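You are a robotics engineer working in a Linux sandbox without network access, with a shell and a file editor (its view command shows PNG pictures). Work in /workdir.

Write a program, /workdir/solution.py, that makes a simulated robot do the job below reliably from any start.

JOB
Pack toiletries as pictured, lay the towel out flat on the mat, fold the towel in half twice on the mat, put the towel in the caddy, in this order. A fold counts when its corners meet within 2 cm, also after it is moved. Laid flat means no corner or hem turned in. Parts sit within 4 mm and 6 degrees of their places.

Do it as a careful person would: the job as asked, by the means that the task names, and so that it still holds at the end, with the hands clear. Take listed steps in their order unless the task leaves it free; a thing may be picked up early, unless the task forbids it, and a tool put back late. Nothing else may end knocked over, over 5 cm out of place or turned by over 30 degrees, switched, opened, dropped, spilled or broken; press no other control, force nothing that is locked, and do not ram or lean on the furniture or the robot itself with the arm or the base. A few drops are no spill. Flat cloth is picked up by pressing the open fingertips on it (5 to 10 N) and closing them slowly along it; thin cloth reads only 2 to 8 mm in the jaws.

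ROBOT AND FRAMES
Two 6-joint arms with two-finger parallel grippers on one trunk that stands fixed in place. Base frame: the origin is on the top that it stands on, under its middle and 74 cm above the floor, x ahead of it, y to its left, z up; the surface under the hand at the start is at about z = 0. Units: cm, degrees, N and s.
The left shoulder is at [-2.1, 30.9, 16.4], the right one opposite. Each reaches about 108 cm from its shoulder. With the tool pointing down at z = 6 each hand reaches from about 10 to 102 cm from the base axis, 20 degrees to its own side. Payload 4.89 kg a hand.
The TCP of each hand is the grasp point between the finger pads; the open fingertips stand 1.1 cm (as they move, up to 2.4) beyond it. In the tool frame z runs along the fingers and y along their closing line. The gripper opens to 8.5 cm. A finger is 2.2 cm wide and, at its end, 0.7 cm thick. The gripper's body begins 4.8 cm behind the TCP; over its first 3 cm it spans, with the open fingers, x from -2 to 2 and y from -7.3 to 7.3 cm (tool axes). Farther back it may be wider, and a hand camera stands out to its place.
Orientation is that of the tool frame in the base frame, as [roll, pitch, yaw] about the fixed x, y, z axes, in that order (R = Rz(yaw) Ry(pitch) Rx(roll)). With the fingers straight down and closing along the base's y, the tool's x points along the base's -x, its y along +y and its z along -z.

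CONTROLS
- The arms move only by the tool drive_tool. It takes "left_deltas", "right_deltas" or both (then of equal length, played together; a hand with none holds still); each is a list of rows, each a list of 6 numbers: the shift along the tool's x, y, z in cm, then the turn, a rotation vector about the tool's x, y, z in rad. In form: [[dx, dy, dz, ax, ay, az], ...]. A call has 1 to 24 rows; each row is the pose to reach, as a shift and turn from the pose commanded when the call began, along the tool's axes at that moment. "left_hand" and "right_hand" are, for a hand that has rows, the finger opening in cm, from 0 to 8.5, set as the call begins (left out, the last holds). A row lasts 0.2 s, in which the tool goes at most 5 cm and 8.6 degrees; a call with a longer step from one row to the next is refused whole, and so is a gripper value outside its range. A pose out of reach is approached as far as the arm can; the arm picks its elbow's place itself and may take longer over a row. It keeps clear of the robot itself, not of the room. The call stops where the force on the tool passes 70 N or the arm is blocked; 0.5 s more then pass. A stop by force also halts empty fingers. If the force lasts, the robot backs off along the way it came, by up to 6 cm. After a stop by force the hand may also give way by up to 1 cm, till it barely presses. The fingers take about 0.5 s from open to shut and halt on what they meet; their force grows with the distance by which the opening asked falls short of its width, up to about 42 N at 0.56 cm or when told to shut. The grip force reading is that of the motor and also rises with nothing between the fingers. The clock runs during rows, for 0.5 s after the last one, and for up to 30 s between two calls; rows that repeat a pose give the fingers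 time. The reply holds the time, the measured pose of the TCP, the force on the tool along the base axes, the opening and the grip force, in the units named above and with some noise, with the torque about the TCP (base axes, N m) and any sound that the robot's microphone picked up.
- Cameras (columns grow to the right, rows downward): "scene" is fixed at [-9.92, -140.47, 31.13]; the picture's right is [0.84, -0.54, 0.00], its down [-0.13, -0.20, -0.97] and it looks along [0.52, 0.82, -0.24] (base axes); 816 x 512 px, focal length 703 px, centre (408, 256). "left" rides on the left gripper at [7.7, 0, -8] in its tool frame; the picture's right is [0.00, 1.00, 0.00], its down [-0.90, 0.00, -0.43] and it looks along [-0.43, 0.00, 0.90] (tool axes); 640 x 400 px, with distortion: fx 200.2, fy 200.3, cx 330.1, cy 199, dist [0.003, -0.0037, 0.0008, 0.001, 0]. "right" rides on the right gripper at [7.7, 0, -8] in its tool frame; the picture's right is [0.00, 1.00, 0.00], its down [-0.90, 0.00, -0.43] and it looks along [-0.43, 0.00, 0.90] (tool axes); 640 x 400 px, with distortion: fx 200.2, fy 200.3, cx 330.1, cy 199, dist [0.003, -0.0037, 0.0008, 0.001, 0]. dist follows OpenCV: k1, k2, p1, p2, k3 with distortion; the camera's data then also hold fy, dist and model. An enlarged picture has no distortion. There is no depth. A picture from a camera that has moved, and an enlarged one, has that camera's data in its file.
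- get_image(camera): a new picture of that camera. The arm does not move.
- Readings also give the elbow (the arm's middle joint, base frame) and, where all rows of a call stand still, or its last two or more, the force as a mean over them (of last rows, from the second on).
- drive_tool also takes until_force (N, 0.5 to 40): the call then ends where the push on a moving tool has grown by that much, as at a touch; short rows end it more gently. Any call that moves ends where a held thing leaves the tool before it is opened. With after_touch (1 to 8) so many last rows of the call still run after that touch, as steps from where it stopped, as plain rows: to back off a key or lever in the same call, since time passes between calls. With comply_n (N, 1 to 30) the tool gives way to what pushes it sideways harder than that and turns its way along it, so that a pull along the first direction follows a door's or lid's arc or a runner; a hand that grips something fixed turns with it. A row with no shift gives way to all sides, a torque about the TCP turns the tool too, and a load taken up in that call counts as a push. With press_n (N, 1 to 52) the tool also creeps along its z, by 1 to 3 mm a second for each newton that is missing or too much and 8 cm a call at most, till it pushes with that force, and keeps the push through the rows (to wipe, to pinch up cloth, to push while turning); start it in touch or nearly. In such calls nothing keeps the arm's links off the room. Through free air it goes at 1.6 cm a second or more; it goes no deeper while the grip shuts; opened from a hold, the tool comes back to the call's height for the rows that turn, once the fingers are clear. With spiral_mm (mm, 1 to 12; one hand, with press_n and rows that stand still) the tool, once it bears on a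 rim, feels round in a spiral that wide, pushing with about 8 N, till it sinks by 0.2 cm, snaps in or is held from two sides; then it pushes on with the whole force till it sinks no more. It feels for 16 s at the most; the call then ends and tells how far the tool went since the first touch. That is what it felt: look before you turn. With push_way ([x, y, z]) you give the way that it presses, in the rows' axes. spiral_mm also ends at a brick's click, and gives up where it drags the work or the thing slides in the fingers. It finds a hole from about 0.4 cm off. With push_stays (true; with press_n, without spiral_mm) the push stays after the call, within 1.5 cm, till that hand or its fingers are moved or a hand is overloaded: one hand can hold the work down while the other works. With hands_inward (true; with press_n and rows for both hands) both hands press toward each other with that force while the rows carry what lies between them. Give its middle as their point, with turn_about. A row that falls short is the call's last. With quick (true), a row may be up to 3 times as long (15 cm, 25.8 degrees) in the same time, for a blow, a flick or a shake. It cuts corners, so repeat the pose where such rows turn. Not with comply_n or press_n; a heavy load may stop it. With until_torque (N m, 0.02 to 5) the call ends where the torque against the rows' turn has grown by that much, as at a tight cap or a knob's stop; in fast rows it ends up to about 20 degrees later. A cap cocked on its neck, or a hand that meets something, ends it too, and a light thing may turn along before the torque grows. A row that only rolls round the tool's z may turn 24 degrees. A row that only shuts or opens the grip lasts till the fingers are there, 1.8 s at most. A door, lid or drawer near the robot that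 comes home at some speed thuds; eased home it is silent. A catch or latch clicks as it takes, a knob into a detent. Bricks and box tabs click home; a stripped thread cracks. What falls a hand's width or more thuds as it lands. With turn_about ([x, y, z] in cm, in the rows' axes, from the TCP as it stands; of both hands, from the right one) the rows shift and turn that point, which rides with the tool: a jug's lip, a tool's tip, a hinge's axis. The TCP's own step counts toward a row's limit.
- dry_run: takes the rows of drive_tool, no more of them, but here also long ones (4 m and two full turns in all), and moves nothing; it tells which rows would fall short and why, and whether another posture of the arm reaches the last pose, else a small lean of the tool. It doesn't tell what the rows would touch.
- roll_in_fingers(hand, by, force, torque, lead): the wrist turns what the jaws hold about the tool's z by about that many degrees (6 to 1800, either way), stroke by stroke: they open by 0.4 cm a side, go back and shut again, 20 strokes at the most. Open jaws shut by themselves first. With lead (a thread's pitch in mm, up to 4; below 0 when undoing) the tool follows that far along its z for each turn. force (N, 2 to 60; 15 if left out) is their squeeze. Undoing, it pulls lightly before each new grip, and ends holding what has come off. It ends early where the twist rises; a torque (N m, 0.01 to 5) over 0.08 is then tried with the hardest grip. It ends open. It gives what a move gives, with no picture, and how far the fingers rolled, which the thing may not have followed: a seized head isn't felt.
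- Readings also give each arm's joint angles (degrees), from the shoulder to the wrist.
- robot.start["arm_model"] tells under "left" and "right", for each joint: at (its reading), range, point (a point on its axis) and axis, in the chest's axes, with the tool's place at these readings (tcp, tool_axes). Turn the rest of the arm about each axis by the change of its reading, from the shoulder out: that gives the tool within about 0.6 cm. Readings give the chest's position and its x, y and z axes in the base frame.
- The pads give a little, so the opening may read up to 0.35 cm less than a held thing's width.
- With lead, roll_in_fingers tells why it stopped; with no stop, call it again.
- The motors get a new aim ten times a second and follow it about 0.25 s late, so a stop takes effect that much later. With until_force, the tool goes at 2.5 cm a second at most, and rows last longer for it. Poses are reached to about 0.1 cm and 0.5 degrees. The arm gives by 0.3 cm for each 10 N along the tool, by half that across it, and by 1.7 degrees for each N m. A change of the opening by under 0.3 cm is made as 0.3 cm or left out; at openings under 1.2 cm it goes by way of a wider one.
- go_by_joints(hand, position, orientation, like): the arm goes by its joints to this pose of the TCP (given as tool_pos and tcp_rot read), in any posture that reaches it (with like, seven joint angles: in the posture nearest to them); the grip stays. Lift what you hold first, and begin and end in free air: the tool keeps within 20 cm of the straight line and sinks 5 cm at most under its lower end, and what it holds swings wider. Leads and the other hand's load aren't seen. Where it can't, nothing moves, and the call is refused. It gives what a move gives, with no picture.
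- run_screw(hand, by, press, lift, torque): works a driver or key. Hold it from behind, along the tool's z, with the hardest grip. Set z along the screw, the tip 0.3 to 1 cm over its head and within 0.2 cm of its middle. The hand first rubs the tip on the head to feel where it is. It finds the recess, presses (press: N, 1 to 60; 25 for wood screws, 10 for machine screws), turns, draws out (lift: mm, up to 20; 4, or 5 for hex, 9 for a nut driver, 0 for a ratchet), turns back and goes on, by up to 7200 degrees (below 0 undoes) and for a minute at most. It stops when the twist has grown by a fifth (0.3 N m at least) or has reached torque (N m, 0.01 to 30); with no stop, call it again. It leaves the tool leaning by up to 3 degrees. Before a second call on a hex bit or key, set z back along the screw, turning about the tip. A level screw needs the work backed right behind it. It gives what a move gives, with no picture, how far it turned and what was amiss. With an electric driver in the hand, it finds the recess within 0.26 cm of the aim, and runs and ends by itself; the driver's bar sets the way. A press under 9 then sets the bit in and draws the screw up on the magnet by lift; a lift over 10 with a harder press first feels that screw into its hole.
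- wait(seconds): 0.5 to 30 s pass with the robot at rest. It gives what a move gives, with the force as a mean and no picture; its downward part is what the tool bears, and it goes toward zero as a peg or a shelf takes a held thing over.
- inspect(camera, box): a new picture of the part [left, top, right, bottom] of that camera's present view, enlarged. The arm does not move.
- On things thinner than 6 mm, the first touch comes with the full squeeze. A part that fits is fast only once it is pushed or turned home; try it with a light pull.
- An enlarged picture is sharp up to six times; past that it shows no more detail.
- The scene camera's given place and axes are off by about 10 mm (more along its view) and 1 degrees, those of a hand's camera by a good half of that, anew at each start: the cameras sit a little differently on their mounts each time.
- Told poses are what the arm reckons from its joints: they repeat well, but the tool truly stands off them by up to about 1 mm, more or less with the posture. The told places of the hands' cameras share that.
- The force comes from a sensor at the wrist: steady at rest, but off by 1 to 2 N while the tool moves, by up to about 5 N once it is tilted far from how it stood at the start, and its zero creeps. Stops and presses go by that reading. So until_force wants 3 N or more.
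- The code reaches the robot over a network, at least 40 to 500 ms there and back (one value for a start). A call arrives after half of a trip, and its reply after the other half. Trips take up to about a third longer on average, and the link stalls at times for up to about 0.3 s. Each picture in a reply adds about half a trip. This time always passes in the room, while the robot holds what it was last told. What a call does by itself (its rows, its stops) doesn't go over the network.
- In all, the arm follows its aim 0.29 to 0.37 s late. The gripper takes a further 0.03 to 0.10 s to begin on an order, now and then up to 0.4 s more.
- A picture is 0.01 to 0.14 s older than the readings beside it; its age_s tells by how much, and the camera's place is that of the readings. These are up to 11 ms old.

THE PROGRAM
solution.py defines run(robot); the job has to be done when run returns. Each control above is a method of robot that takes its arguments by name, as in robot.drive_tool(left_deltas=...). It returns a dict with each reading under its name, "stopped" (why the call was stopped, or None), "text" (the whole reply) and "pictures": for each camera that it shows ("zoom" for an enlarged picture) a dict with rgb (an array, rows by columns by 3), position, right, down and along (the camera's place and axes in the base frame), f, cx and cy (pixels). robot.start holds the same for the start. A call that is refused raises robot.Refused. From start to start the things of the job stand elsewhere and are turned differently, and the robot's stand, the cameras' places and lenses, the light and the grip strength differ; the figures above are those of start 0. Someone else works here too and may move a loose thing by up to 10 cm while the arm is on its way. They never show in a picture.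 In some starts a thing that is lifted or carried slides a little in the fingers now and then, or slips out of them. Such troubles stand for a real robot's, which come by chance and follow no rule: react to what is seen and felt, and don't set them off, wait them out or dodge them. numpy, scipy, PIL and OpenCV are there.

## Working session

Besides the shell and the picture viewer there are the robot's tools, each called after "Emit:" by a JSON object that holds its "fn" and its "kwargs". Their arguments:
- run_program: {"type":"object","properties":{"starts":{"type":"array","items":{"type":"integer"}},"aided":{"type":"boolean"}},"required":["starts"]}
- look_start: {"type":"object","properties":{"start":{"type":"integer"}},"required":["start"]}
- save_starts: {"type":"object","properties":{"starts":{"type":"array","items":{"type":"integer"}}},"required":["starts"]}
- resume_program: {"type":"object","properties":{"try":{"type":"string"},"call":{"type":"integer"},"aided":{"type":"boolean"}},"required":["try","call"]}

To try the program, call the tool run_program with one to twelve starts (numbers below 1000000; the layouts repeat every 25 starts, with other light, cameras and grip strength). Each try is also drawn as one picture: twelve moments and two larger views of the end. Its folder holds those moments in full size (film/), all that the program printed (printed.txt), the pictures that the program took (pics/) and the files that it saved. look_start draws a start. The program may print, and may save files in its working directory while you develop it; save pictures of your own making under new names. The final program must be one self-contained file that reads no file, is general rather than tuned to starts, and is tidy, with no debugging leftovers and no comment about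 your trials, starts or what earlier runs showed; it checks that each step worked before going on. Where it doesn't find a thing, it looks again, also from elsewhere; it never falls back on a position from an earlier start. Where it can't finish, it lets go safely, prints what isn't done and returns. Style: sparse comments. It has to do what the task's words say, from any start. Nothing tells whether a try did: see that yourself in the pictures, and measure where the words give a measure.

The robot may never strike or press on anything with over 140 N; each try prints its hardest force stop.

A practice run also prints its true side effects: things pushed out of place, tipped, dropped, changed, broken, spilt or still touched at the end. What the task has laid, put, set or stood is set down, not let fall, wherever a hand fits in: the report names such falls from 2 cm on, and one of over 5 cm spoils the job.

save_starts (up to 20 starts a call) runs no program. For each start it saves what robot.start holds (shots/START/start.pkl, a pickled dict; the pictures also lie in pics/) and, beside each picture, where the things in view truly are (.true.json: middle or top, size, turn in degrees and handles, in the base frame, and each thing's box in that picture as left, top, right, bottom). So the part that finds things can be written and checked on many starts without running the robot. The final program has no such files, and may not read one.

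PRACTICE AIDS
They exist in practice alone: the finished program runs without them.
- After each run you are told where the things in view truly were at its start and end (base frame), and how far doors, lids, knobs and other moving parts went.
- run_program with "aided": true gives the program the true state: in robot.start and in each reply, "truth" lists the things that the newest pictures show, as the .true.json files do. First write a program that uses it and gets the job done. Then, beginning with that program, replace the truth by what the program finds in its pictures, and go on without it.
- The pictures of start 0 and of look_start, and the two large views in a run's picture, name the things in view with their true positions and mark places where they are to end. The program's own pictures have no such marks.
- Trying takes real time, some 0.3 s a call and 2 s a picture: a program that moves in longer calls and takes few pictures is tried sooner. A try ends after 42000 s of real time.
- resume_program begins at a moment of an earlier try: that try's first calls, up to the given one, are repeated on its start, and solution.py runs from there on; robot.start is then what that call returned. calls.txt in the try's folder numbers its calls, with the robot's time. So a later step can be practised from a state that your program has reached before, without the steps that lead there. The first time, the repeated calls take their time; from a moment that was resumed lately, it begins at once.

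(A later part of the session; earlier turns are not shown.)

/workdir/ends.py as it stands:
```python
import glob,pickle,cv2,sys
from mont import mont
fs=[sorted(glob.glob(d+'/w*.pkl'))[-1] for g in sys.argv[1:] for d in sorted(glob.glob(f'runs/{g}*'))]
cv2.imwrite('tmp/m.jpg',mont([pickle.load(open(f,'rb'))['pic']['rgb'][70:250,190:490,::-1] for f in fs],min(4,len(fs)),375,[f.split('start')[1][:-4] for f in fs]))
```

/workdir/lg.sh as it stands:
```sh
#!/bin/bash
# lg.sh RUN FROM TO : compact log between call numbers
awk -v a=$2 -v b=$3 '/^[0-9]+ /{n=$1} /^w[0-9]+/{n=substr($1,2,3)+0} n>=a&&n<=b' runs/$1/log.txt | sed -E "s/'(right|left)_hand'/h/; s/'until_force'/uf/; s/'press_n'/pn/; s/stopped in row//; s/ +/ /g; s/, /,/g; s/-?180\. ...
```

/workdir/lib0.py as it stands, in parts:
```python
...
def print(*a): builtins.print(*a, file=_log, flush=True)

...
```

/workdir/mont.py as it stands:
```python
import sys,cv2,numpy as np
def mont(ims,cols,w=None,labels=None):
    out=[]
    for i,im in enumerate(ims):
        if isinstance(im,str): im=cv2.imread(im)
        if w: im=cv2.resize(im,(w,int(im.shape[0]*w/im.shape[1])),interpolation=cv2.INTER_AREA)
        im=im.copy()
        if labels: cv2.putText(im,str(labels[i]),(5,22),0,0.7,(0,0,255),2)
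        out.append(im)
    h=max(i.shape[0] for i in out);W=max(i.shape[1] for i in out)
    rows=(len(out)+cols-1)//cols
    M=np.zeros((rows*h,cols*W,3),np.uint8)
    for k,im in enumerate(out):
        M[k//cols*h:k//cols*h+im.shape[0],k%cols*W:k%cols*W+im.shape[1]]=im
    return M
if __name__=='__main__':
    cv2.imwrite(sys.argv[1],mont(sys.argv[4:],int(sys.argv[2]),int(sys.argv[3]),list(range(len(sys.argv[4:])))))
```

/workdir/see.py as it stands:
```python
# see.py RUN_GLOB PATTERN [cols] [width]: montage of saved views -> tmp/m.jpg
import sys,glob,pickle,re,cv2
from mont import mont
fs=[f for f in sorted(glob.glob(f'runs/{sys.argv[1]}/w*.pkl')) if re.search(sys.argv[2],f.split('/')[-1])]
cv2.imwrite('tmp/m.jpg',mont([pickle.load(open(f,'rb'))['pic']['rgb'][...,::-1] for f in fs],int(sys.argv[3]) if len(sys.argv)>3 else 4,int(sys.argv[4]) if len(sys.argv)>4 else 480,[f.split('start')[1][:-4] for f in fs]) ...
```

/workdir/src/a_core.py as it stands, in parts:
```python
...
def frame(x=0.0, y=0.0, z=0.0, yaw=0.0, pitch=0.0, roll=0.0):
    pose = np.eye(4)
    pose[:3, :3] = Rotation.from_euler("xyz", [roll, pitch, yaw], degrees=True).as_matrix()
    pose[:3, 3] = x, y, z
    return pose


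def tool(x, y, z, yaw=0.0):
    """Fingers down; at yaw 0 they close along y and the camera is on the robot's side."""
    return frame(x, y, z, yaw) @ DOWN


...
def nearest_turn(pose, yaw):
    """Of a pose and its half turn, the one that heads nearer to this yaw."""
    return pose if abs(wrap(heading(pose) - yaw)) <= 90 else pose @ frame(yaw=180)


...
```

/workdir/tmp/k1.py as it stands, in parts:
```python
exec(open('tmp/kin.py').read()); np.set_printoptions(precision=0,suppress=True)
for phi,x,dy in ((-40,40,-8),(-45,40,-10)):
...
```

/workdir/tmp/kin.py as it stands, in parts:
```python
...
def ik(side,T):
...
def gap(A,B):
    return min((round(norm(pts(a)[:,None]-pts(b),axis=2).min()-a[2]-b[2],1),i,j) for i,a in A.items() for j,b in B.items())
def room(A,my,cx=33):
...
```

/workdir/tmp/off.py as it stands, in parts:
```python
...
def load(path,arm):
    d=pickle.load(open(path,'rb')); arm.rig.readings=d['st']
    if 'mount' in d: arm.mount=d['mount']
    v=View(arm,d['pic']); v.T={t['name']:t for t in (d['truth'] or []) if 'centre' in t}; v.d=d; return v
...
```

```bash
cd /workdir && cat tmp/off.py tmp/state.py mkstate.py tmp/x10.py tmp/x12.py | head -150; ls runs | tail -25; ls runs/052_start2 | head -60
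```

```text
import pickle,glob,time,sys,os
sys.path.insert(0,'/workdir')
for f in sorted(glob.glob('/workdir/src/[a-e]_*.py')): exec(compile(open(f).read(),f,'exec'))
from mont import mont
np.set_printoptions(precision=2,suppress=True,linewidth=200)
NAMES={CADDY:'caddy',DISH:'soap dish',SOAP:'pink soap',LID:'soap dish lid',BOTTLE:'travel shampoo',CAP:'shampoo cap'}
class Fake: start={}
def load(path,arm):
    d=pickle.load(open(path,'rb')); arm.rig.readings=d['st']
    if 'mount' in d: arm.mount=d['mount']
    v=View(arm,d['pic']); v.T={t['name']:t for t in (d['truth'] or []) if 'centre' in t}; v.d=d; return v
def tpose(T,th):
    t=T[NAMES[th]]; return frame(*t['centre'][:2],t['foot_top_z'][0],t['yaw']+(90 if th is CADDY else 0))
def err(a,b): return np.r_[spot(a)-spot(b),wrap(heading(a)-heading(b),180)]
def draw(v,*masks):
    im=v.rgb[...,::-1].astype(np.uint8).copy()
    for m,c in zip(masks,[(0,0,255),(255,255,255),(0,255,255),(255,0,255)]*5):
        cv2.drawContours(im,cv2.findContours(m.astype(np.uint8),cv2.RETR_LIST,cv2.CHAIN_APPROX_NONE)[0],-1,c,1)
    return im

def resumed(robot):
    rig = begin(robot); rig.left.mount, rig.right.mount = np.array([[0.99995, 0.00857, -0.00547, 0.10882], [-0.00859, 0.99996, -0.00366, 0.23124], [0.00543, 0.00371, 0.99998, -0.20615], [0.0, 0.0, 0.0, 1.0]]), np.array([[0.99994, -0.01022, -0.00355, 0.16364], [0.01023, 0.99995, 0.00219, -0.32731], [0.00352, -0.00222, 0.99999, -0.36318], [0.0, 0.0, 0.0, 1.0]])
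    p = Packer(rig.right); p.caddy = nearest_turn(frame(*[32.39, -62.45, 0.0, 2.12]), 0)
    f = Folder(rig, p); f.mat = frame(*[38.52, -2.95, 0.0, 0.09])
    f.near, f.far = (rig.left, rig.right) if f.mat[1, 3] > 2 else (rig.right, rig.left)
    return f
# mkstate.py RUN_startN -> tmp/state.py with resumed(robot) giving a ready Folder
import sys,glob,pickle,re,numpy as np
d='runs/'+sys.argv[1]; M={h:pickle.load(open(sorted(glob.glob(f'{d}/w*_{h}.pkl'))[-1],'rb'))['mount'].round(5).tolist() for h in 'lr'}
log=open(d+'/log.txt').read()
num=lambda pat:[float(x) for x in re.findall(pat,log)[-1].split()]
open('tmp/state.py','w').write(f'''
def resumed(robot):
    rig = begin(robot); rig.left.mount, rig.right.mount = np.array({M['l']}), np.array({M['r']})
    p = Packer(rig.right); p.caddy = nearest_turn(frame(*{num(r"# calibrated [^ ]+ .(.*?)]")}), 0)
    f = Folder(rig, p); f.mat = frame(*{num(r"# left calibrated [^ ]+ .(.*?)]")})
    f.near, f.far = (rig.left, rig.right) if f.mat[1, 3] > 2 else (rig.right, rig.left)
    return f
''')
def take(f, dx=6.8, dy=5.8, o=7):
    arm = f.rig.right
    f.overview(); f.park(f.rig.left)
    f.approach({arm: (*f.towel.corner(-1, -1) + (8, 6), 7)}, 0, o)
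    x, y = f.look_closely(arm, (-1, -1)) + (dx, dy)
    f.pinch({arm: (x, y)}, 4, 0, o)
    f.move({arm: [(x, y + 1, 6), (x, y + 12, 22)]}, 0, 0, 2.5)
    note("STAGE hang")
    arm.travel(tool(40, f.packer.caddy[1, 3] + 22, 24))
    return arm, lambda x, z, lean: f.packer.caddy @ frame(x, -1, z, 0, lean) @ tool(0, 0, tip_reach(0), -90)
def REL(tag, rot=True):
    c = TW(); d = c - c[1]
    if rot: d = np.c_[-d[:, 1], d[:, 0], d[:, 2]]
    print('  # REL', tag, 'c0 %.1f %.1f %.1f | c2 %.1f %.1f | c3 %.1f %.1f' % (*d[0], *d[2, :2], *d[3, :2]), 'max %.1f' % max(norm((a - b)[:2]) for a in c for b in c), 'c1', c[1], 'top', SPY.all['towel']['top_z'], SPY.all['towel']['lies_open'], file=_log, flush=True)
def pat(f, x, y, o=6, force=6):
    arm = f.rig.right; P = lambda z: arm.within_reach(f.packer.caddy @ tool(x, y, z)) @ frame(z=-tip_reach(o))
    arm.move(P(6), opening=o); arm.move(P(3.5), P(0.5), step=0.5, until_force=force); arm.rise(4); REL(f'pat {x}')
def roof(f, dx=6.9, dy=9, o=7, press=7, down=5, scene=True):
    arm = f.rig.right
    f.overview(); f.park(f.rig.left); REL('before', False)
    x, y = f.towel.corner(-1, -1) + (dx, dy)
    f.approach({arm: (x, y, 7)}, 90, o)
    f.touch({arm: (x, y)}, 2, 90, o)
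    f.rig.drive({arm: [arm.pose] * 2}, opening=0, press_n=press); f.lift([arm], 0.6); REL(f'pinched {arm.opening}', False)
    f.move({arm: [(x, y, 16)]}, 90, 0, 2.5); REL('lifted', False)
    if scene: SCENE(spot(arm.pose) - (0, 0, 6), 18)
    B = lambda z, x=0, lean=0: f.packer.caddy @ frame(-4.7 + dy - 11.3 + x, 6.9 - dx, z, 0, lean) @ tool(0, 0, tip_reach(0), 0)
    arm.travel(B(16), 20); REL('over')
    if scene: SCENE(apply(f.packer.caddy, (-4, 0, 8)), 18)
    return arm, B
def finish(f, arm):
    arm.travel(f.packer.caddy @ tool(-8, 6, 9, -90)); arm.look(); REL('end')
def sweep(f, x, y, lean0=12, lean1=4, o0=2, force=4):
    arm = f.rig.right
    def P(o, lean, z):
        return f.packer.caddy @ frame(x, y, z, 0, lean) @ frame(-o / 2 - 0.35) @ tool(0, 0, tip_reach(o), -90)
    arm.move(P(o0, lean0, 7), opening=o0); arm.move(P(o0, lean0, 4), P(o0, lean0, 0.5), step=0.5, until_force=force)
    z = arm.pose[2, 3] - P(o0, lean0, 0)[2, 3]; REL(f'pin {z:.1f}')
    for o, lean in zip(np.linspace(o0, 8.5, 6)[1:], np.linspace(lean0, lean1, 6)[1:]):
        arm.move(P(o, lean, z), opening=o)
    REL('swept'); SCENE(apply(f.packer.caddy, (-6, 0, 3)), 16)
    arm.rise(5); REL('up')
def SIDE(f, at, size=16, arm=None):
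    arm = arm or f.rig.left
    x, y, z = apply(inv(arm.pose @ frame(CAMERA_OFFSET, 0, -8, pitch=-25.6)), at)
    w = size * 200 / z; h = w * 400 / 640
    u, v = np.clip(330 + 200 * y / z, w, 640 - w), np.clip(199 - 200 * x / z, h, 400 - h)
    r = SPY.inspect(camera=arm.name, box=[int(u - w), int(v - h), int(u + w), int(v + h)])
    p = dict(r['pictures']['zoom']); p['rgb'] = p['rgb'][::-1, ::-1].copy()
    pickle.dump(dict(pic=p), open(f'w{SPY.n:03d}_side.pkl', 'wb'))
def take_mat(f, dx=6.8, dy=5.8, o=7, turn=0):
    arm = f.rig.right
    f.overview(); REL('before', False)
    f.approach({arm: (*f.towel.corner(-1, -1) + (8, 6), 7)}, turn, o)
    x, y = f.look_closely(arm, (-1, -1)) + (dx, dy)
    f.pinch({arm: (x, y)}, 4, turn, o); REL(f'pinched {arm.opening}', False)
    f.move({arm: [(x, y + 1, 6), (x, y + 12, 22)]}, turn, 0, 2.5)
    my = f.mat[1, 3]; f.packer.caddy = frame(40, my - 5, -0.2)
    B = lambda x, z, lean: f.packer.caddy @ frame(x, -1, z, 0, lean) @ tool(0, 0, tip_reach(0), turn - 90)
    arm.travel(B(1, 20, 0), 20)
    f.rig.left.travel(turned(tool(33, my + 19, 10, -90), (-45, 0, 0)), 24, opening=8.5)
    return arm, B, lambda z=5: SIDE(f, apply(f.packer.caddy, (-4, 6, z)), 15)
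def fold2_setup(f, dx=6.9, dy=4.1, o=5):
    f.near, f.far = f.rig.left, f.rig.right; arm = f.near; f.overview(); towel = f.towel
    obs = f.far
    obs.travel(turned(tool(16, f.mat[1, 3] - 9, 10, 0), (0, -45, 0)), 24, opening=8.5)
    S = lambda y=-9, z=4: SIDE(f, apply(towel.base, (-6, y, z)), 15, obs)
    f.approach({arm: (*towel.corner(-1, 1) + (7, -4.2), 6)}, 0, o)
    grip = f.look_closely(arm, (-1, 1)) + (dx, -dy)
    f.pinch({arm: grip}, 2, 0, o)
    return arm, grip, S
def R2(tag):
    c = TW(); d = c - c[1]
    print('  # REL', tag, 'c0 %.1f %.1f %.1f | c2 %.1f %.1f | c3-c0 %.1f %.1f %.1f' % (*d[0], *d[2, :2], *(d[3] - d[0])), 'c1', c[1], 'top', SPY.all['towel']['top_z'], file=_log, flush=True)
051_start19
051_start2
051_start22
051_start23
051_start4
051_start8
052_start12
052_start14
052_start16
052_start19
052_start2
052_start20
052_start22
052_start24
052_start3
052_start4
052_start8
052_start9
053_start2
054_start2
055_start2
056_start2
057_start2
058_start2
059_start2
calls.txt
film
film.png
log.txt
pics
printed.txt
solution.py
w004_find_caddy_r.pkl
w006_find_caddy_r.pkl
w009_find_caddy_r.pkl
w011_find_caddy_r.pkl
w013_look_down_on_r.pkl
w015_look_down_on_r.pkl
w018_pick_r.pkl
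w024_look_down_on_r.pkl
w026_look_down_on_r.pkl
w036_look_down_on_r.pkl
w038_look_down_on_r.pkl
w041_pick_r.pkl
w045_place_r.pkl
w052_look_down_on_r.pkl
w054_look_down_on_r.pkl
w056_look_down_on_r.pkl
w059_pick_r.pkl
w063_place_r.pkl
w070_look_down_on_r.pkl
w072_look_down_on_r.pkl
w074_look_down_on_r.pkl
w077_pick_r.pkl
w082_place_r.pkl
w086_place_r.pkl
w095_look_down_on_r.pkl
w097_look_down_on_r.pkl
w099_look_down_on_r.pkl
w102_pick_r.pkl
w106_place_r.pkl
w113_look_down_on_r.pkl
w115_look_down_on_r.pkl
w117_look_down_on_r.pkl
w120_pick_r.pkl
w124_place_r.pkl
w135_look_down_on_r.pkl
w137_find_mat_r.pkl
w140_find_mat_l.pkl
w142_find_mat_l.pkl
w144_find_mat_l.pkl
w147_overview_r.pkl
w157_overview_r.pkl
w160_look_closely_r.pkl
w161_look_closely_l.pkl
w168_aim_r.pkl
w169_aim_l.pkl
w171_aim_r.pkl
w172_aim_l.pkl
w180_overview_r.pkl
w182_look_closely_r.pkl
w188_aim_r.pkl
w190_aim_r.pkl
w198_overview_r.pkl
w201_look_closely_r.pkl
```

```bash
cd /workdir && python3 ends.py 052
```

```text
(no output)
```

View /workdir/tmp/m.jpg

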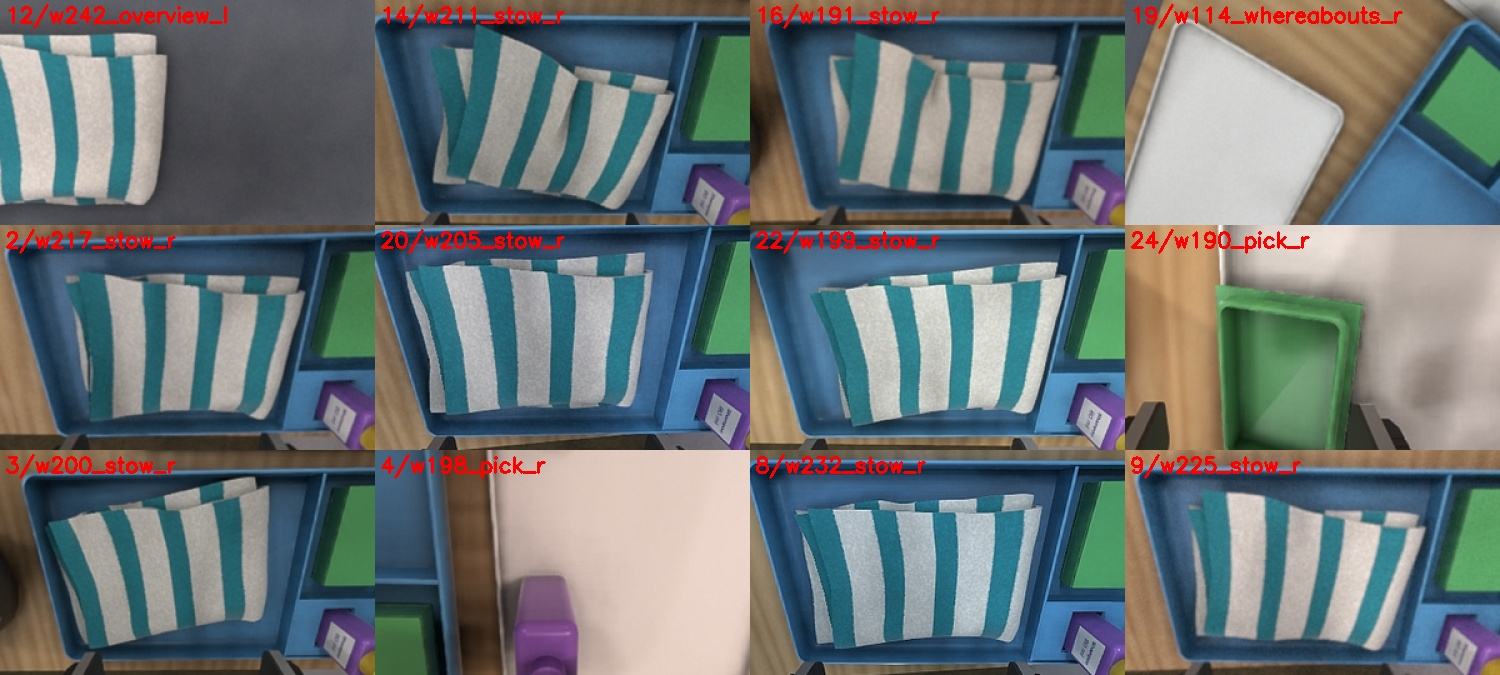

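```bash
cd /workdir && python3 s2.py 052; cat > tmp/k2.py <<'E'
exec(open('tmp/kin.py').read()); np.set_printoptions(precision=0,suppress=True)
def ev(my,phi,x,y):
    E=frame(x,y,0,phi)
    Ls=[ik(1,E@frame(-6,0,z,0,-25)@tool(0,0,2)) for z in (2,18)]
    Ts=[E@frame(a,0,z,yw,l)@tool(-o/2,0,2,-90) for a,z,l,yw,o in((3.5,1.6,62,0,5.5),(-3.2,1,62,0,5.5),(-3.2,1.2,45,0,1.5),(-6,10,35,-5,1.5))]
    Rs=[ik(-1,T) for T in Ts]
    if any(r is None for r in Rs+Ls): return -99,
    wr=min(norm((T[:3,3]-24.2*T[:3,2])[:2]-(6,-42)) for T in Ts)
    g=min(gap({k:v for k,v in r[1].items() if k not in('fing','cam','w3')},l[1]) for r in Rs[:2] for l in Ls)
    ro=min(room({k:v for k,v in r[1].items() if k not in('cam','w3')},my) for r in Rs+Ls[:1])
    j6=max(abs(r[0][5]) for r in Rs); j5=min(min(r[0][4],180-r[0][4]) for r in Rs)
    return round(min(g[0]-2,ro[0],(172-j6)/1.5,wr-20,(j5-15)/2),1),g,ro,int(j6),int(wr),int(j5)
for my in (-33,-3,7,17,22):
    res=sorted(((ev(my,phi,x,my+dy),phi,x,dy) for phi in (-30,-40,-50,-60) for x in (34,38,42) for dy in (-16,-10,-4,3,8)),key=lambda r:-r[0][0])
    print(my)
    for r in res[:6]: print('  ',r[1:],str(r[0]).replace('np.float64',''))
E
python3 tmp/k2.py
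```

```text
2: STOP@21 # SETBACK carry:expect(arrived) # SETBACK pack:raise Setback f f p0.41 p0.44 @179 once (-0.6 -1.3)(0.0 -0.7) p0.92 @197 twice (0.0 0.5)(-0.1 -0.7)(0.1 -0.4) =1.2 t3.4 p1.56 dz6.2 @216 END (-1.3 -1.2)(-1.0 -2.8)(-0.4 -2.8) =3.0 t4.7
3: # SETBACK pick:expect(apart(pose, self.poses[part]) < 0.5 and sig f f p0.45 p0.47 @164 once (-0.5 -1.5)(-0.1 -0.7) p0.88 @180 twice (-0.6 0.0)(-0.1 -0.8)(-0.5 -0.9) =1.0 t3.4 p1.85 dz3.5 @199 END (-0.9 0.7)(-0.5 0.0)(-0.5 0.0) =1.1 t3.7
4: # SETBACK pick:expect(apart(pose, self.poses[part]) < 0.5 and sig # SETBACK pick:expect(apart(pose, self.poses[part]) < 0.5 and sig # SETBACK pick:expect(apart(pose, self.poses[part]) < 0.5 and sig # SETBACK pick:expect(apart(pose, self.poses[part]) < 0.5 and sig # SETBACK pick:expect(apart(pose, self.poses[part]) < 0.5 and sig # SETBACK pick:expect(apart(pose, self.poses[part]) < 0.5 and sig # SETBACK pick:expect(apart(pose, self.poses[part]) < 0.5 and sig # SETBACK pick:expect(apart(pose, self.poses[part]) < 0.5 and sig # SETBACK pick:expect(apart(pose, self.poses[part]) < 0.5 and sig # SETBACK pick:expect(apart(pose, self.poses[part]) < 0.5 and sig # SETBACK pick:expect(apart(pose, self.poses[part]) < 0.5 and sig # SETBACK pick:expect(apart(pose, self.poses[part]) < 0.5 and sig # SETBACK pick:expect(apart(pose, self.poses[part]) < 0.5 and sig # SETBACK pick:expect(apart(pose, self.poses[part]) < 0.5 and sig # SETBACK pick:expect(apart(pose, self.poses[part]) < 0.5 and sig # SETBACK pick:expect(apart(pose, self.poses[part]) < 0.5 and sig # UNFINISHED the shampoo would not go into its place
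8: f f p0.4 p0.44 @150 once (5.2 -1.7)(0.0 -0.4) @158 once (4.8 -1.8)(0.0 -0.4) @166 once (5.3 -1.2)(0.0 -0.5) @176 once (5.3 -1.6)(-0.1 -0.4) . @192 once (-0.5 -2.0)(-0.1 -0.4) p0.77 @212 twice (-0.5 0.8)(-0.1 -0.4)(-0.5 -0.4) =1.3 t3.2 p1.65 dz5.1 @231 END (-0.5 2.1)(-0.4 0.6)(-0.0 0.6) =2.2 t3.8
9: STOP@21 # SETBACK carry:expect(arrived) # SETBACK pack:raise Setback f f f p0.44 p0.44 @187 once (-0.2 -1.6)(-0.1 -0.8) p0.84 @205 twice (-0.9 0.5)(-0.1 -0.8)(-0.2 -0.5) =1.5 t3.5 p1.68 dz5.5 @224 END (-1.5 2.1)(-0.4 0.2)(-0.1 0.3) =2.6 t3.5
12: f f p0.51 p0.48 @155 once (-0.6 -1.3)(0.0 -0.7) p0.83 @171 twice (0.1 0.2)(0.0 -0.7)(0.4 -0.9) =1.1 t3.4 . . . . . . . . . . # UNFINISHED the towel would not lie as it should
14: # SETBACK pick:expect(apart(pose, self.poses[part]) < 0.5 and sig f f f p0.4 p0.48 @173 once (-0.2 -1.1)(-0.7 -0.3) p0.84 @191 twice (-1.2 1.1)(-0.7 -0.3)(-0.6 -0.8) =2.0 t3.8 p1.72 dz4.1 @210 END (-2.2 3.4)(-0.7 -0.1)(-0.4 -0.9) =4.7 t4.0
16: f f p0.61 p0.68 @155 once (-0.7 -2.0)(0.1 -1.1) p1.12 @171 twice (0.0 -0.5)(0.1 -1.2)(0.0 -0.9) =1.2 t3.4 p1.6 dz3.4 @190 END (-2.1 2.2)(-0.3 -0.7)(-0.0 -0.3) =3.4 t4.3
19: STOP@101 # SETBACK carry:expect(arrived) # UNFINISHED the shampoo cap was not found
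20: f f f p0.4 p0.47 @169 once (-0.5 -1.0)(-0.5 -0.3) p1.05 @185 twice (-0.4 1.1)(-0.4 -0.3)(-0.5 0.1) =1.4 t3.6 p1.71 dz6.1 @204 END (-0.9 2.3)(-0.7 0.5)(-0.6 1.1) =2.5 t3.8
22: # SETBACK pick:expect(apart(pose, self.poses[part]) < 0.5 and sig f f p0.48 p0.44 @163 once (-0.3 -1.2)(-0.2 -0.7) p0.84 @179 twice (-0.5 -0.1)(-0.2 -0.7)(0.0 -1.4) =1.4 t3.7 p1.64 dz3.9 @198 END (-0.5 0.5)(-0.7 -0.1)(-0.2 -0.7) =1.2 t3.6
24: STOP@21 # SETBACK carry:expect(arrived) # SETBACK grip:raise Setback STOP@42 # SETBACK place:expect(arm.reading("grip_force") > 8) # SETBACK grip:raise Setback # SETBACK grip:raise Setback # SETBACK grip:raise Setback # SETBACK grip:raise Setback # SETBACK grip:raise Setback # SETBACK grip:raise Setback # SETBACK grip:raise Setback # SETBACK grip:raise Setback # SETBACK grip:raise Setback # SETBACK grip:raise Setback # SETBACK grip:raise Setback # SETBACK grip:raise Setback # SETBACK grip:raise Setback # UNFINISHED the soap dish would not go into its place
-33
   (-60, 34, 8) ((6.2), ((8.2), 'upper', 'fing'), ((6.9), 'w1', 'trap'), 142, 32, 54)
   (-50, 38, 8) ((5.7), ((9.1), 'upper', 'fing'), ((5.7), 'w1', 'trap'), 134, 37, 58)
   (-40, 38, 8) ((5.1), ((7.1), 'upper', 'w3'), ((6.9), 'w1', 'trap'), 126, 39, 63)
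   (-60, 38, 8) ((4.6), ((10.9), 'upper', 'fing'), ((4.6), 'w1', 'trap'), 143, 36, 52)
   (-40, 42, 8) ((4.5), ((8.2), 'upper', 'w2'), ((4.5), 'w1', 'trap'), 126, 42, 62)
   (-50, 34, 8) ((4.5), ((6.5), 'upper', 'fing'), ((8.2), 'w1', 'trap'), 134, 33, 59)
-3
   (-60, 34, -16) ((10.9), ((13.0), 'upper', 'fing'), ((10.9), 'upper', 'table'), 155, 34, 46)
   (-30, 34, 3) ((10.3), ((16.3), 'w2', 'fing'), ((10.3), 'w1', 'card'), 152, 50, 45)
   (-30, 34, -4) ((9.9), ((15.7), 'elbow', 'w3'), ((9.9), 'w2', 'card'), 144, 45, 50)
   (-30, 34, 8) ((9.3), ((16.7), 'w2', 'fing'), ((10.9), 'upper', 'table'), 158, 54, 41)
   (-50, 34, -16) ((8.9), ((11.2), 'upper', 'fing'), ((8.9), 'w2', 'card'), 145, 36, 51)
   (-50, 34, -10) ((8.9), ((16.2), 'upper', 'fing'), ((8.9), 'w2', 'card'), 155, 39, 45)
7
   (-30, 34, -4) ((9.5), ((16.5), 'w2', 'fing'), ((9.5), 'w1', 'card'), 156, 52, 42)
   (-30, 38, -4) ((6.5), ((16.4), 'w2', 'fing'), ((6.5), 'w1', 'card'), 153, 55, 44)
   (-40, 34, -10) ((6.5), ((16.7), 'w2', 'fing'), ((6.5), 'w2', 'card'), 160, 46, 41)
   (-40, 34, -16) ((6.4), ((16.2), 'w2', 'fing'), ((6.4), 'w2', 'card'), 151, 42, 46)
   (-50, 34, -16) ((6.2), ((16.7), 'w2', 'fing'), ((8.9), 'w2', 'card'), 162, 41, 41)
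   (-30, 34, 3) ((6.1), ((17.1), 'w2', 'fing'), ((8.4), 'w1', 'card'), 162, 58, 38)
17
   (-30, 34, -10) ((5.8), ((16.8), 'w2', 'fing'), ((5.8), 'w2', 'card'), 160, 55, 40)
   (-30, 38, -4) ((4.8), ((17.1), 'w2', 'fing'), ((4.8), 'w1', 'card'), 162, 62, 38)
   (-40, 34, -16) ((4.6), ((17.1), 'w2', 'fing'), ((6.4), 'w2', 'card'), 165, 49, 38)
   (-30, 34, -16) ((4.3), ((16.4), 'w2', 'fing'), ((4.3), 'w2', 'card'), 153, 51, 44)
   (-30, 34, -4) ((4.3), ((17.4), 'w2', 'fing'), ((7.7), 'w1', 'card'), 165, 60, 37)
   (-30, 38, -10) ((3.2), ((16.7), 'w2', 'fing'), ((3.2), 'w2', 'card'), 157, 58, 41)
22
   (-60, 34, 8) ((5.9), ((15.1), 'elbow', 'elbow'), ((5.9), 'w2', 'table'), 160, 64, 29)
   (-30, 34, -10) ((4.9), ((17.3), 'w2', 'fing'), ((5.8), 'w2', 'card'), 164, 59, 37)
   (-60, 38, 8) ((4.9), ((20.5), 'w2', 'w3'), ((6.3), 'w1', 'card'), 164, 67, 28)
   (-30, 34, -16) ((4.3), ((16.7), 'w2', 'fing'), ((4.3), 'w2', 'card'), 159, 54, 41)
   (-30, 38, -4) ((3.7), ((17.6), 'w2', 'fing'), ((4.0), 'w1', 'card'), 166, 66, 36)
   (-30, 38, -10) ((3.2), ((17.0), 'w2', 'fing'), ((3.2), 'w2', 'card'), 161, 62, 38)
```

```bash
cd /workdir && python3 - <<'E'
import json,glob,numpy as np
for s in range(25):
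    T={}
    for f in glob.glob(f'shots/{s}/pics/*.true.json'):
        d=json.load(open(f)); d=d if isinstance(d,list) else d.get('things',d)
        for t in d:
            if 'centre' in t: T[t['name']]=t
    o=[]
    for n in ('soap dish','pink soap','soap dish lid','travel shampoo','shampoo cap'):
        if n in T:
            c=np.array(T[n]['centre']); v=c[:2]-(6,-42); o.append('%s (%.0f,%.0f) r%.1f b%.0f y%.0f'%(n[-4:],c[0],c[1],np.linalg.norm(v),np.degrees(np.arctan2(v[1],v[0])),T[n]['yaw']))
    if any(float(x.split(' r')[1].split()[0])<28 for x in o): print(s,' | '.join(o))
E
./lg.sh 052_start24 15 48 170 | grep -v '^w' | head -70
```

```text
2 dish (30,-39) r23.9 b6 y-90 | soap (38,-39) r32.4 b5 y-85 |  lid (47,-39) r40.7 b4 y-90 | mpoo (44,-48) r38.7 b-8 y0 |  cap (33,-48) r27.8 b-11 y90
8 dish (32,-38) r25.7 b8 y-90 | soap (40,-38) r34.2 b6 y-85 |  lid (48,-38) r42.4 b5 y-90 | mpoo (46,-47) r40.3 b-7 y0 |  cap (35,-47) r29.4 b-9 y90
22 dish (28,-29) r25.5 b32 y-88 | soap (36,-28) r33.1 b24 y-83 |  lid (44,-28) r40.9 b20 y-88 | mpoo (42,-36) r36.8 b9 y2 |  cap (31,-37) r25.9 b12 y92
24 dish (30,-38) r24.0 b8 y-90 | soap (38,-38) r32.4 b6 y-85 |  lid (46,-38) r40.7 b5 y-90 | mpoo (44,-46) r38.6 b-7 y0 |  cap (33,-47) r27.7 b-10 y90
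 # upright soap dish [ 29.71 -38.5 0.46 90.39] 0.37
 # hollow soap dish 6.77
 # hollow soap dish 6.77
16 pick r t=38.8 p=[29.94,-38.42,14.49] r=[-174.0,0.9,90.5] F=[0.6,-0.1,0.0] o=6.79 g=0.0 {h: 6.8} ['head pan,tilt: [-18.5,61.3]']
17 pick r t=43.7 p=[29.96,-38.5,5.48] r=[-174.0,0.9,90.5] F=[-0.4,-0.3,0.4] o=6.79 g=0.0 {uf: 8} ['head pan,tilt: [-18.5,61.3]']
 # close [ 29.72 -38.54 0.47 90.32] [[0.59 0.98] [0.23 0.98] [0.5 0.97]]
19 grip r t=46.7 p=[29.96,-38.49,3.67] r=[-174.0,0.9,90.0] F=[0.6,0.2,0.2] o=6.79 g=0.1 {uf: 6} ['head pan,tilt: [-18.5,61.3]']
20 grip r t=49.2 p=[29.98,-38.52,3.86] r=[-174.5,0.9,90.1] F=[-0.2,0.7,7.2] o=5.19 g=31.3 {h: 4.5} ['head pan,tilt: [-18.5,61.3]']
 = soap dish [29.8,-38.6,1.3] -90.0 2
21 carry r t=51.7 p=[31.48,-43.44,7.69] r=[-169.5,1.5,89.1] F=[0.0,-0.1,0.0] o=4.52 g=0.0 STOP row 8 (right hand): the held thing left the tool; the commanded pose is now
 = soap dish [30.1,-40.9,1.3] -94.0 0
 # SETBACK carry:expect(arrived)
22 rise r t=53.9 p=[31.44,-43.41,14.52] r=[-169.5,1.6,89.2] F=[0.1,0.0,-0.7] o=4.52 g=0.0 ['head pan,tilt: [-18.5,61.3]']
23 look_down_on r t=56.0 p=[31.06,-49.2,14.49] r=[89.9] F=[0.3,0.2,0.4] o=4.52 g=0.0 ['head pan,tilt: [-18.5,61.3]']
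25 look_down_on r t=59.0 p=[37.05,-39.64,14.52] r=[89.9] F=[-0.3,-0.8,-0.4] o=4.52 g=0.0 ['head pan,tilt: [-18.5,61.3]']
 # upright soap dish [ 30.09 -40.9 0.42 86.43] 0.31
 # hollow soap dish 6.67
27 pick r t=62.2 p=[30.3,-40.89,14.49] r=[-174.5,0.5,86.4] F=[0.0,0.0,0.1] o=6.84 g=0.0 {h: 6.8} ['head pan,tilt: [-18.5,61.3]']
28 pick r t=67.2 p=[30.24,-40.9,5.46] r=[-174.5,0.5,86.4] F=[0.4,-0.2,0.5] o=6.79 g=0.2 {uf: 8} ['head pan,tilt: [-18.5,61.3]']
 # close [ 30.1 -40.93 0.46 86.46] [[0.51 0.98] [0.26 0.97] [0.48 0.98]]
30 grip r t=70.0 p=[30.28,-40.94,3.67] r=[-174.0,0.7,86.8] F=[0.2,0.4,0.1] o=6.79 g=0.2 {uf: 6} ['head pan,tilt: [-18.5,61.3]']
31 grip r t=71.8 p=[30.36,-40.96,3.9] r=[-174.1,0.7,86.8] F=[0.7,-0.2,8.5] o=4.55 g=1.0 {h: 4.5} ['head pan,tilt: [-18.5,61.3]']
 = soap dish [29.6,-40.8,1.2] -93.0 0
32 grip r t=74.2 p=[30.35,-40.96,3.94] r=[-174.0,0.7,86.8] F=[0.2,-0.1,0.5] o=7.71 g=0.0 {h: 7.7} ['head pan,tilt: [-18.5,61.3]']
 = soap dish [29.6,-40.8,1.3] -93.0 0
 # SETBACK grip:raise Setback
33 rise r t=76.7 p=[30.24,-40.89,14.17] r=[-174.0,0.7,86.8] F=[-0.7,-0.4,-0.7] o=7.71 g=0.0 ['head pan,tilt: [-18.5,61.3]']
34 look_down_on r t=78.8 p=[31.0,-46.66,14.49] r=[180.0,0.3,90.1] F=[0.0,-0.4,-0.5] o=7.71 g=0.0 ['head pan,tilt: [-18.5,61.3]']
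36 look_down_on r t=81.8 p=[36.48,-39.53,14.59] r=[179.8,-0.2,90.0] F=[0.2,-0.8,0.0] o=7.71 g=0.0 ['head pan,tilt: [-18.5,61.3]']
 # upright soap dish [ 29.53 -40.83 0.46 86.79] 0.25
 # hollow soap dish 6.64
38 pick r t=85.1 p=[29.82,-40.77,14.48] r=[-172.4,0.6,86.7] F=[0.0,0.7,0.2] o=6.84 g=0.1 {h: 6.8} ['head pan,tilt: [-18.5,61.3]']
39 pick r t=90.1 p=[29.78,-40.85,5.55] r=[-172.8,0.7,86.7] F=[0.2,-0.1,0.4] o=6.84 g=0.1 {uf: 8} ['head pan,tilt: [-18.5,61.3]']
 # close [ 29.53 -40.84 0.49 86.86] [[0.32 0.97] [0.28 0.98] [0.67 0.97]]
41 grip r t=93.0 p=[29.81,-40.88,3.58] r=[-172.9,0.7,87.2] F=[0.2,-0.4,0.6] o=6.84 g=0.1 {uf: 6} ['head pan,tilt: [-18.5,61.3]']
42 grip r t=94.3 p=[29.87,-40.85,3.68] r=[-172.9,0.9,87.3] F=[-0.2,0.8,0.9] o=5.51 g=0.0 {h: 4.5} STOP row 1 (right hand): the force on the tool passed its limit at 70 N 
 = soap dish [28.6,-40.6,1.3] -90.0 0
43 carry r t=99.4 p=[37.59,-58.33,7.68] r=[-172.7,0.9,86.8] F=[-0.3,-0.4,-0.5] o=5.51 g=0.0 ['head pan,tilt: [-18.5,61.3]','stops so far: 1,the hardest at 70 N']
 # slid [0. 0. 0.] [ 34.35 -62.17 0. -3.41]
45 place r t=102.9 p=[47.72,-59.14,7.81] r=[-173.1,0.6,86.7] F=[0.2,0.1,-0.1] o=5.51 g=0.1 ['head pan,tilt: [-18.5,61.3]','stops so far: 1,the hardest at 70 N']
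46 place r t=107.4 p=[47.64,-59.13,3.49] r=[-173.1,1.0,86.7] F=[0.1,-0.7,0.3] o=5.51 g=0.0 {uf: 5} STOP row 17 (right hand): touch ['head pan,tilt: [-18.5,61.3]','stops s
 # SETBACK place:expect(arm.reading("grip_force") > 8)
47 rise r t=110.0 p=[47.63,-59.09,14.47] r=[-173.0,1.1,86.7] F=[0.3,-0.5,-0.4] o=5.51 g=0.1 ['head pan,tilt: [-18.5,61.3]','stops so far: 1,the hardest at 70 N']
48 look_down_on r t=112.6 p=[37.25,-64.07,14.5] r=[179.8,-0.2,90.0] F=[0.5,-0.5,-0.1] o=5.51 g=0.1 ['head pan,tilt: [-18.5,61.3]','stops so far: 1,the hardest at 70 N']
```

```bash
cd /workdir && grep -E "close|upright sham" runs/052_start4/log.txt | tail -4; python3 see.py 052_start4 "w19[3-8]" 3 520
```

```text
  # upright shampoo [ 45.95 -36.57   0.42 179.44] 1.47
  # close [ 45.96 -36.57   0.43  -0.54] [[0.7  0.91] [1.86 0.77] [1.21 0.73]]
  # upright shampoo [ 45.98 -36.61   0.44  -1.15] 1.56
  # close [ 45.98 -36.59   0.46  -0.8 ] [[0.78 0.92] [2.03 0.78] [1.24 0.73]]
3
```

View /workdir/tmp/m.jpg

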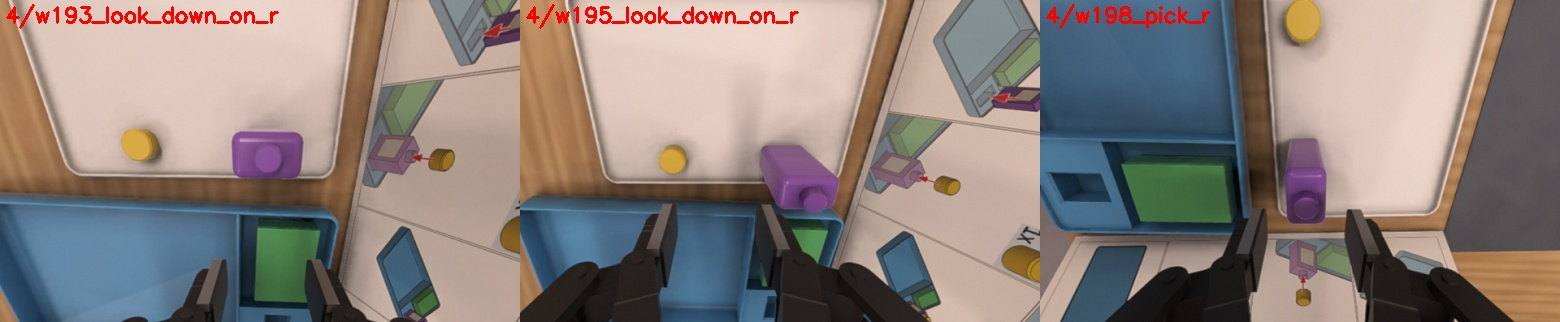

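```bash
cd /workdir && python3 - <<'E'
exec(open('tmp/kin.py').read())
import json,glob
for s in range(25):
    T={}
    for f in glob.glob(f'shots/{s}/pics/*.true.json'):
        d=json.load(open(f)); d=d if isinstance(d,list) else d.get('things',d)
        for t in d:
            if 'centre' in t: T[t['name']]=t
    c=T['caddy']; C=nearest_turn(frame(*c['centre'][:2],0,c['yaw']+90),0)
    o=[]
    for x,z,l in ((-12,19,20),(-12,19,28),(3,3,42),(8,6,42)):
        P=C@frame(x,1,z,0,l)@tool(-.75,0,2.4,-90); r=ik(-1,P)
        o.append('%.0f'%norm((P[:3,3]-24.2*P[:3,2])[:2]-(6,-42))+' %s %s %s'%room({k:v for k,v in r[1].items() if k!='w3'},C[1,3]+59,C[0,3]))
    print(s,c['centre'][:2],c['yaw'],' | '.join(o))
E
```

```text
0 [29.3, -91.4] -90.0 52 10.9 upper table | 54 10.9 upper table | 65 8.0 cam table | 69 9.9 cam bottle
1 [33.5, -93.0] -91.0 55 10.9 upper table | 57 10.9 upper table | 69 8.0 cam table | 73 7.9 w2 card
2 [32.4, -62.6] -88.0 30 10.9 upper table | 33 10.9 upper table | 50 8.0 cam table | 55 8.8 w2 card
3 [36.1, -41.2] -90.0 27 10.9 upper table | 30 10.9 upper table | 50 8.0 cam table | 55 5.8 w2 card
4 [35.3, -51.2] -92.0 27 10.9 upper table | 30 10.9 upper table | 50 8.0 cam table | 55 6.4 w2 card
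5 [36.5, -41.8] -90.0 27 10.9 upper table | 30 10.9 upper table | 51 7.8 w2 card | 56 5.5 w2 card
6 [34.5, -92.2] -89.0 55 10.9 upper table | 57 10.9 upper table | 69 8.0 cam table | 73 7.1 w2 card
7 [36.3, -43.6] -89.0 27 10.9 upper table | 30 10.9 upper table | 51 7.9 w2 card | 56 5.7 w2 card
8 [31.1, -61.9] -94.0 29 10.9 upper table | 31 10.9 upper table | 50 8.0 cam table | 54 8.9 cam bottle
9 [33.4, -92.8] -93.0 55 10.9 upper table | 57 10.9 upper table | 70 8.0 cam table | 73 8.0 w2 card
10 [33.9, -93.4] -89.0 56 10.9 upper table | 58 10.9 upper table | 69 8.0 cam table | 73 7.6 w2 card
11 [36.2, -41.9] -91.0 27 10.9 upper table | 30 10.9 upper table | 50 8.0 w2 card | 55 5.7 w2 card
12 [36.4, -41.8] -88.0 27 10.9 upper table | 30 10.9 upper table | 51 7.9 w2 card | 56 5.6 w2 card
13 [34.4, -92.1] -85.0 55 10.9 upper table | 57 10.9 upper table | 68 8.0 cam table | 71 7.3 w2 card
14 [33.2, -91.1] -89.0 54 10.9 upper table | 55 10.9 upper table | 67 8.0 cam table | 71 8.2 w2 card
15 [33.6, -93.3] -90.0 56 10.9 upper table | 57 10.9 upper table | 69 8.0 cam table | 73 7.8 w2 card
16 [36.0, -41.6] -90.0 26 10.9 upper table | 30 10.9 upper table | 50 8.0 cam table | 55 5.9 w2 card
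17 [34.6, -91.5] -93.0 54 10.9 upper table | 56 10.9 upper table | 70 8.0 cam table | 73 7.0 w2 card
18 [35.5, -42.8] -89.0 26 10.9 upper table | 29 10.9 upper table | 50 8.0 cam table | 55 6.3 w2 card
19 [36.5, -37.1] -92.0 28 10.9 upper table | 31 10.9 upper table | 51 7.8 w2 card | 56 5.5 w2 card
20 [26.9, -92.2] -95.0 52 10.9 upper table | 53 10.9 upper table | 66 8.0 cam table | 69 8.7 cam bottle
21 [31.5, -92.5] -88.0 54 10.9 upper table | 56 10.9 upper table | 67 8.0 cam table | 70 9.6 w2 card
22 [33.6, -51.5] -89.0 25 10.9 upper table | 29 10.9 upper table | 49 8.0 cam table | 53 7.9 w2 card
23 [36.0, -43.1] -91.0 26 10.9 upper table | 30 10.9 upper table | 50 8.0 cam table | 55 5.9 w2 card
24 [34.4, -61.9] -93.0 31 10.9 upper table | 34 10.9 upper table | 53 8.0 cam table | 57 7.2 w2 card
```

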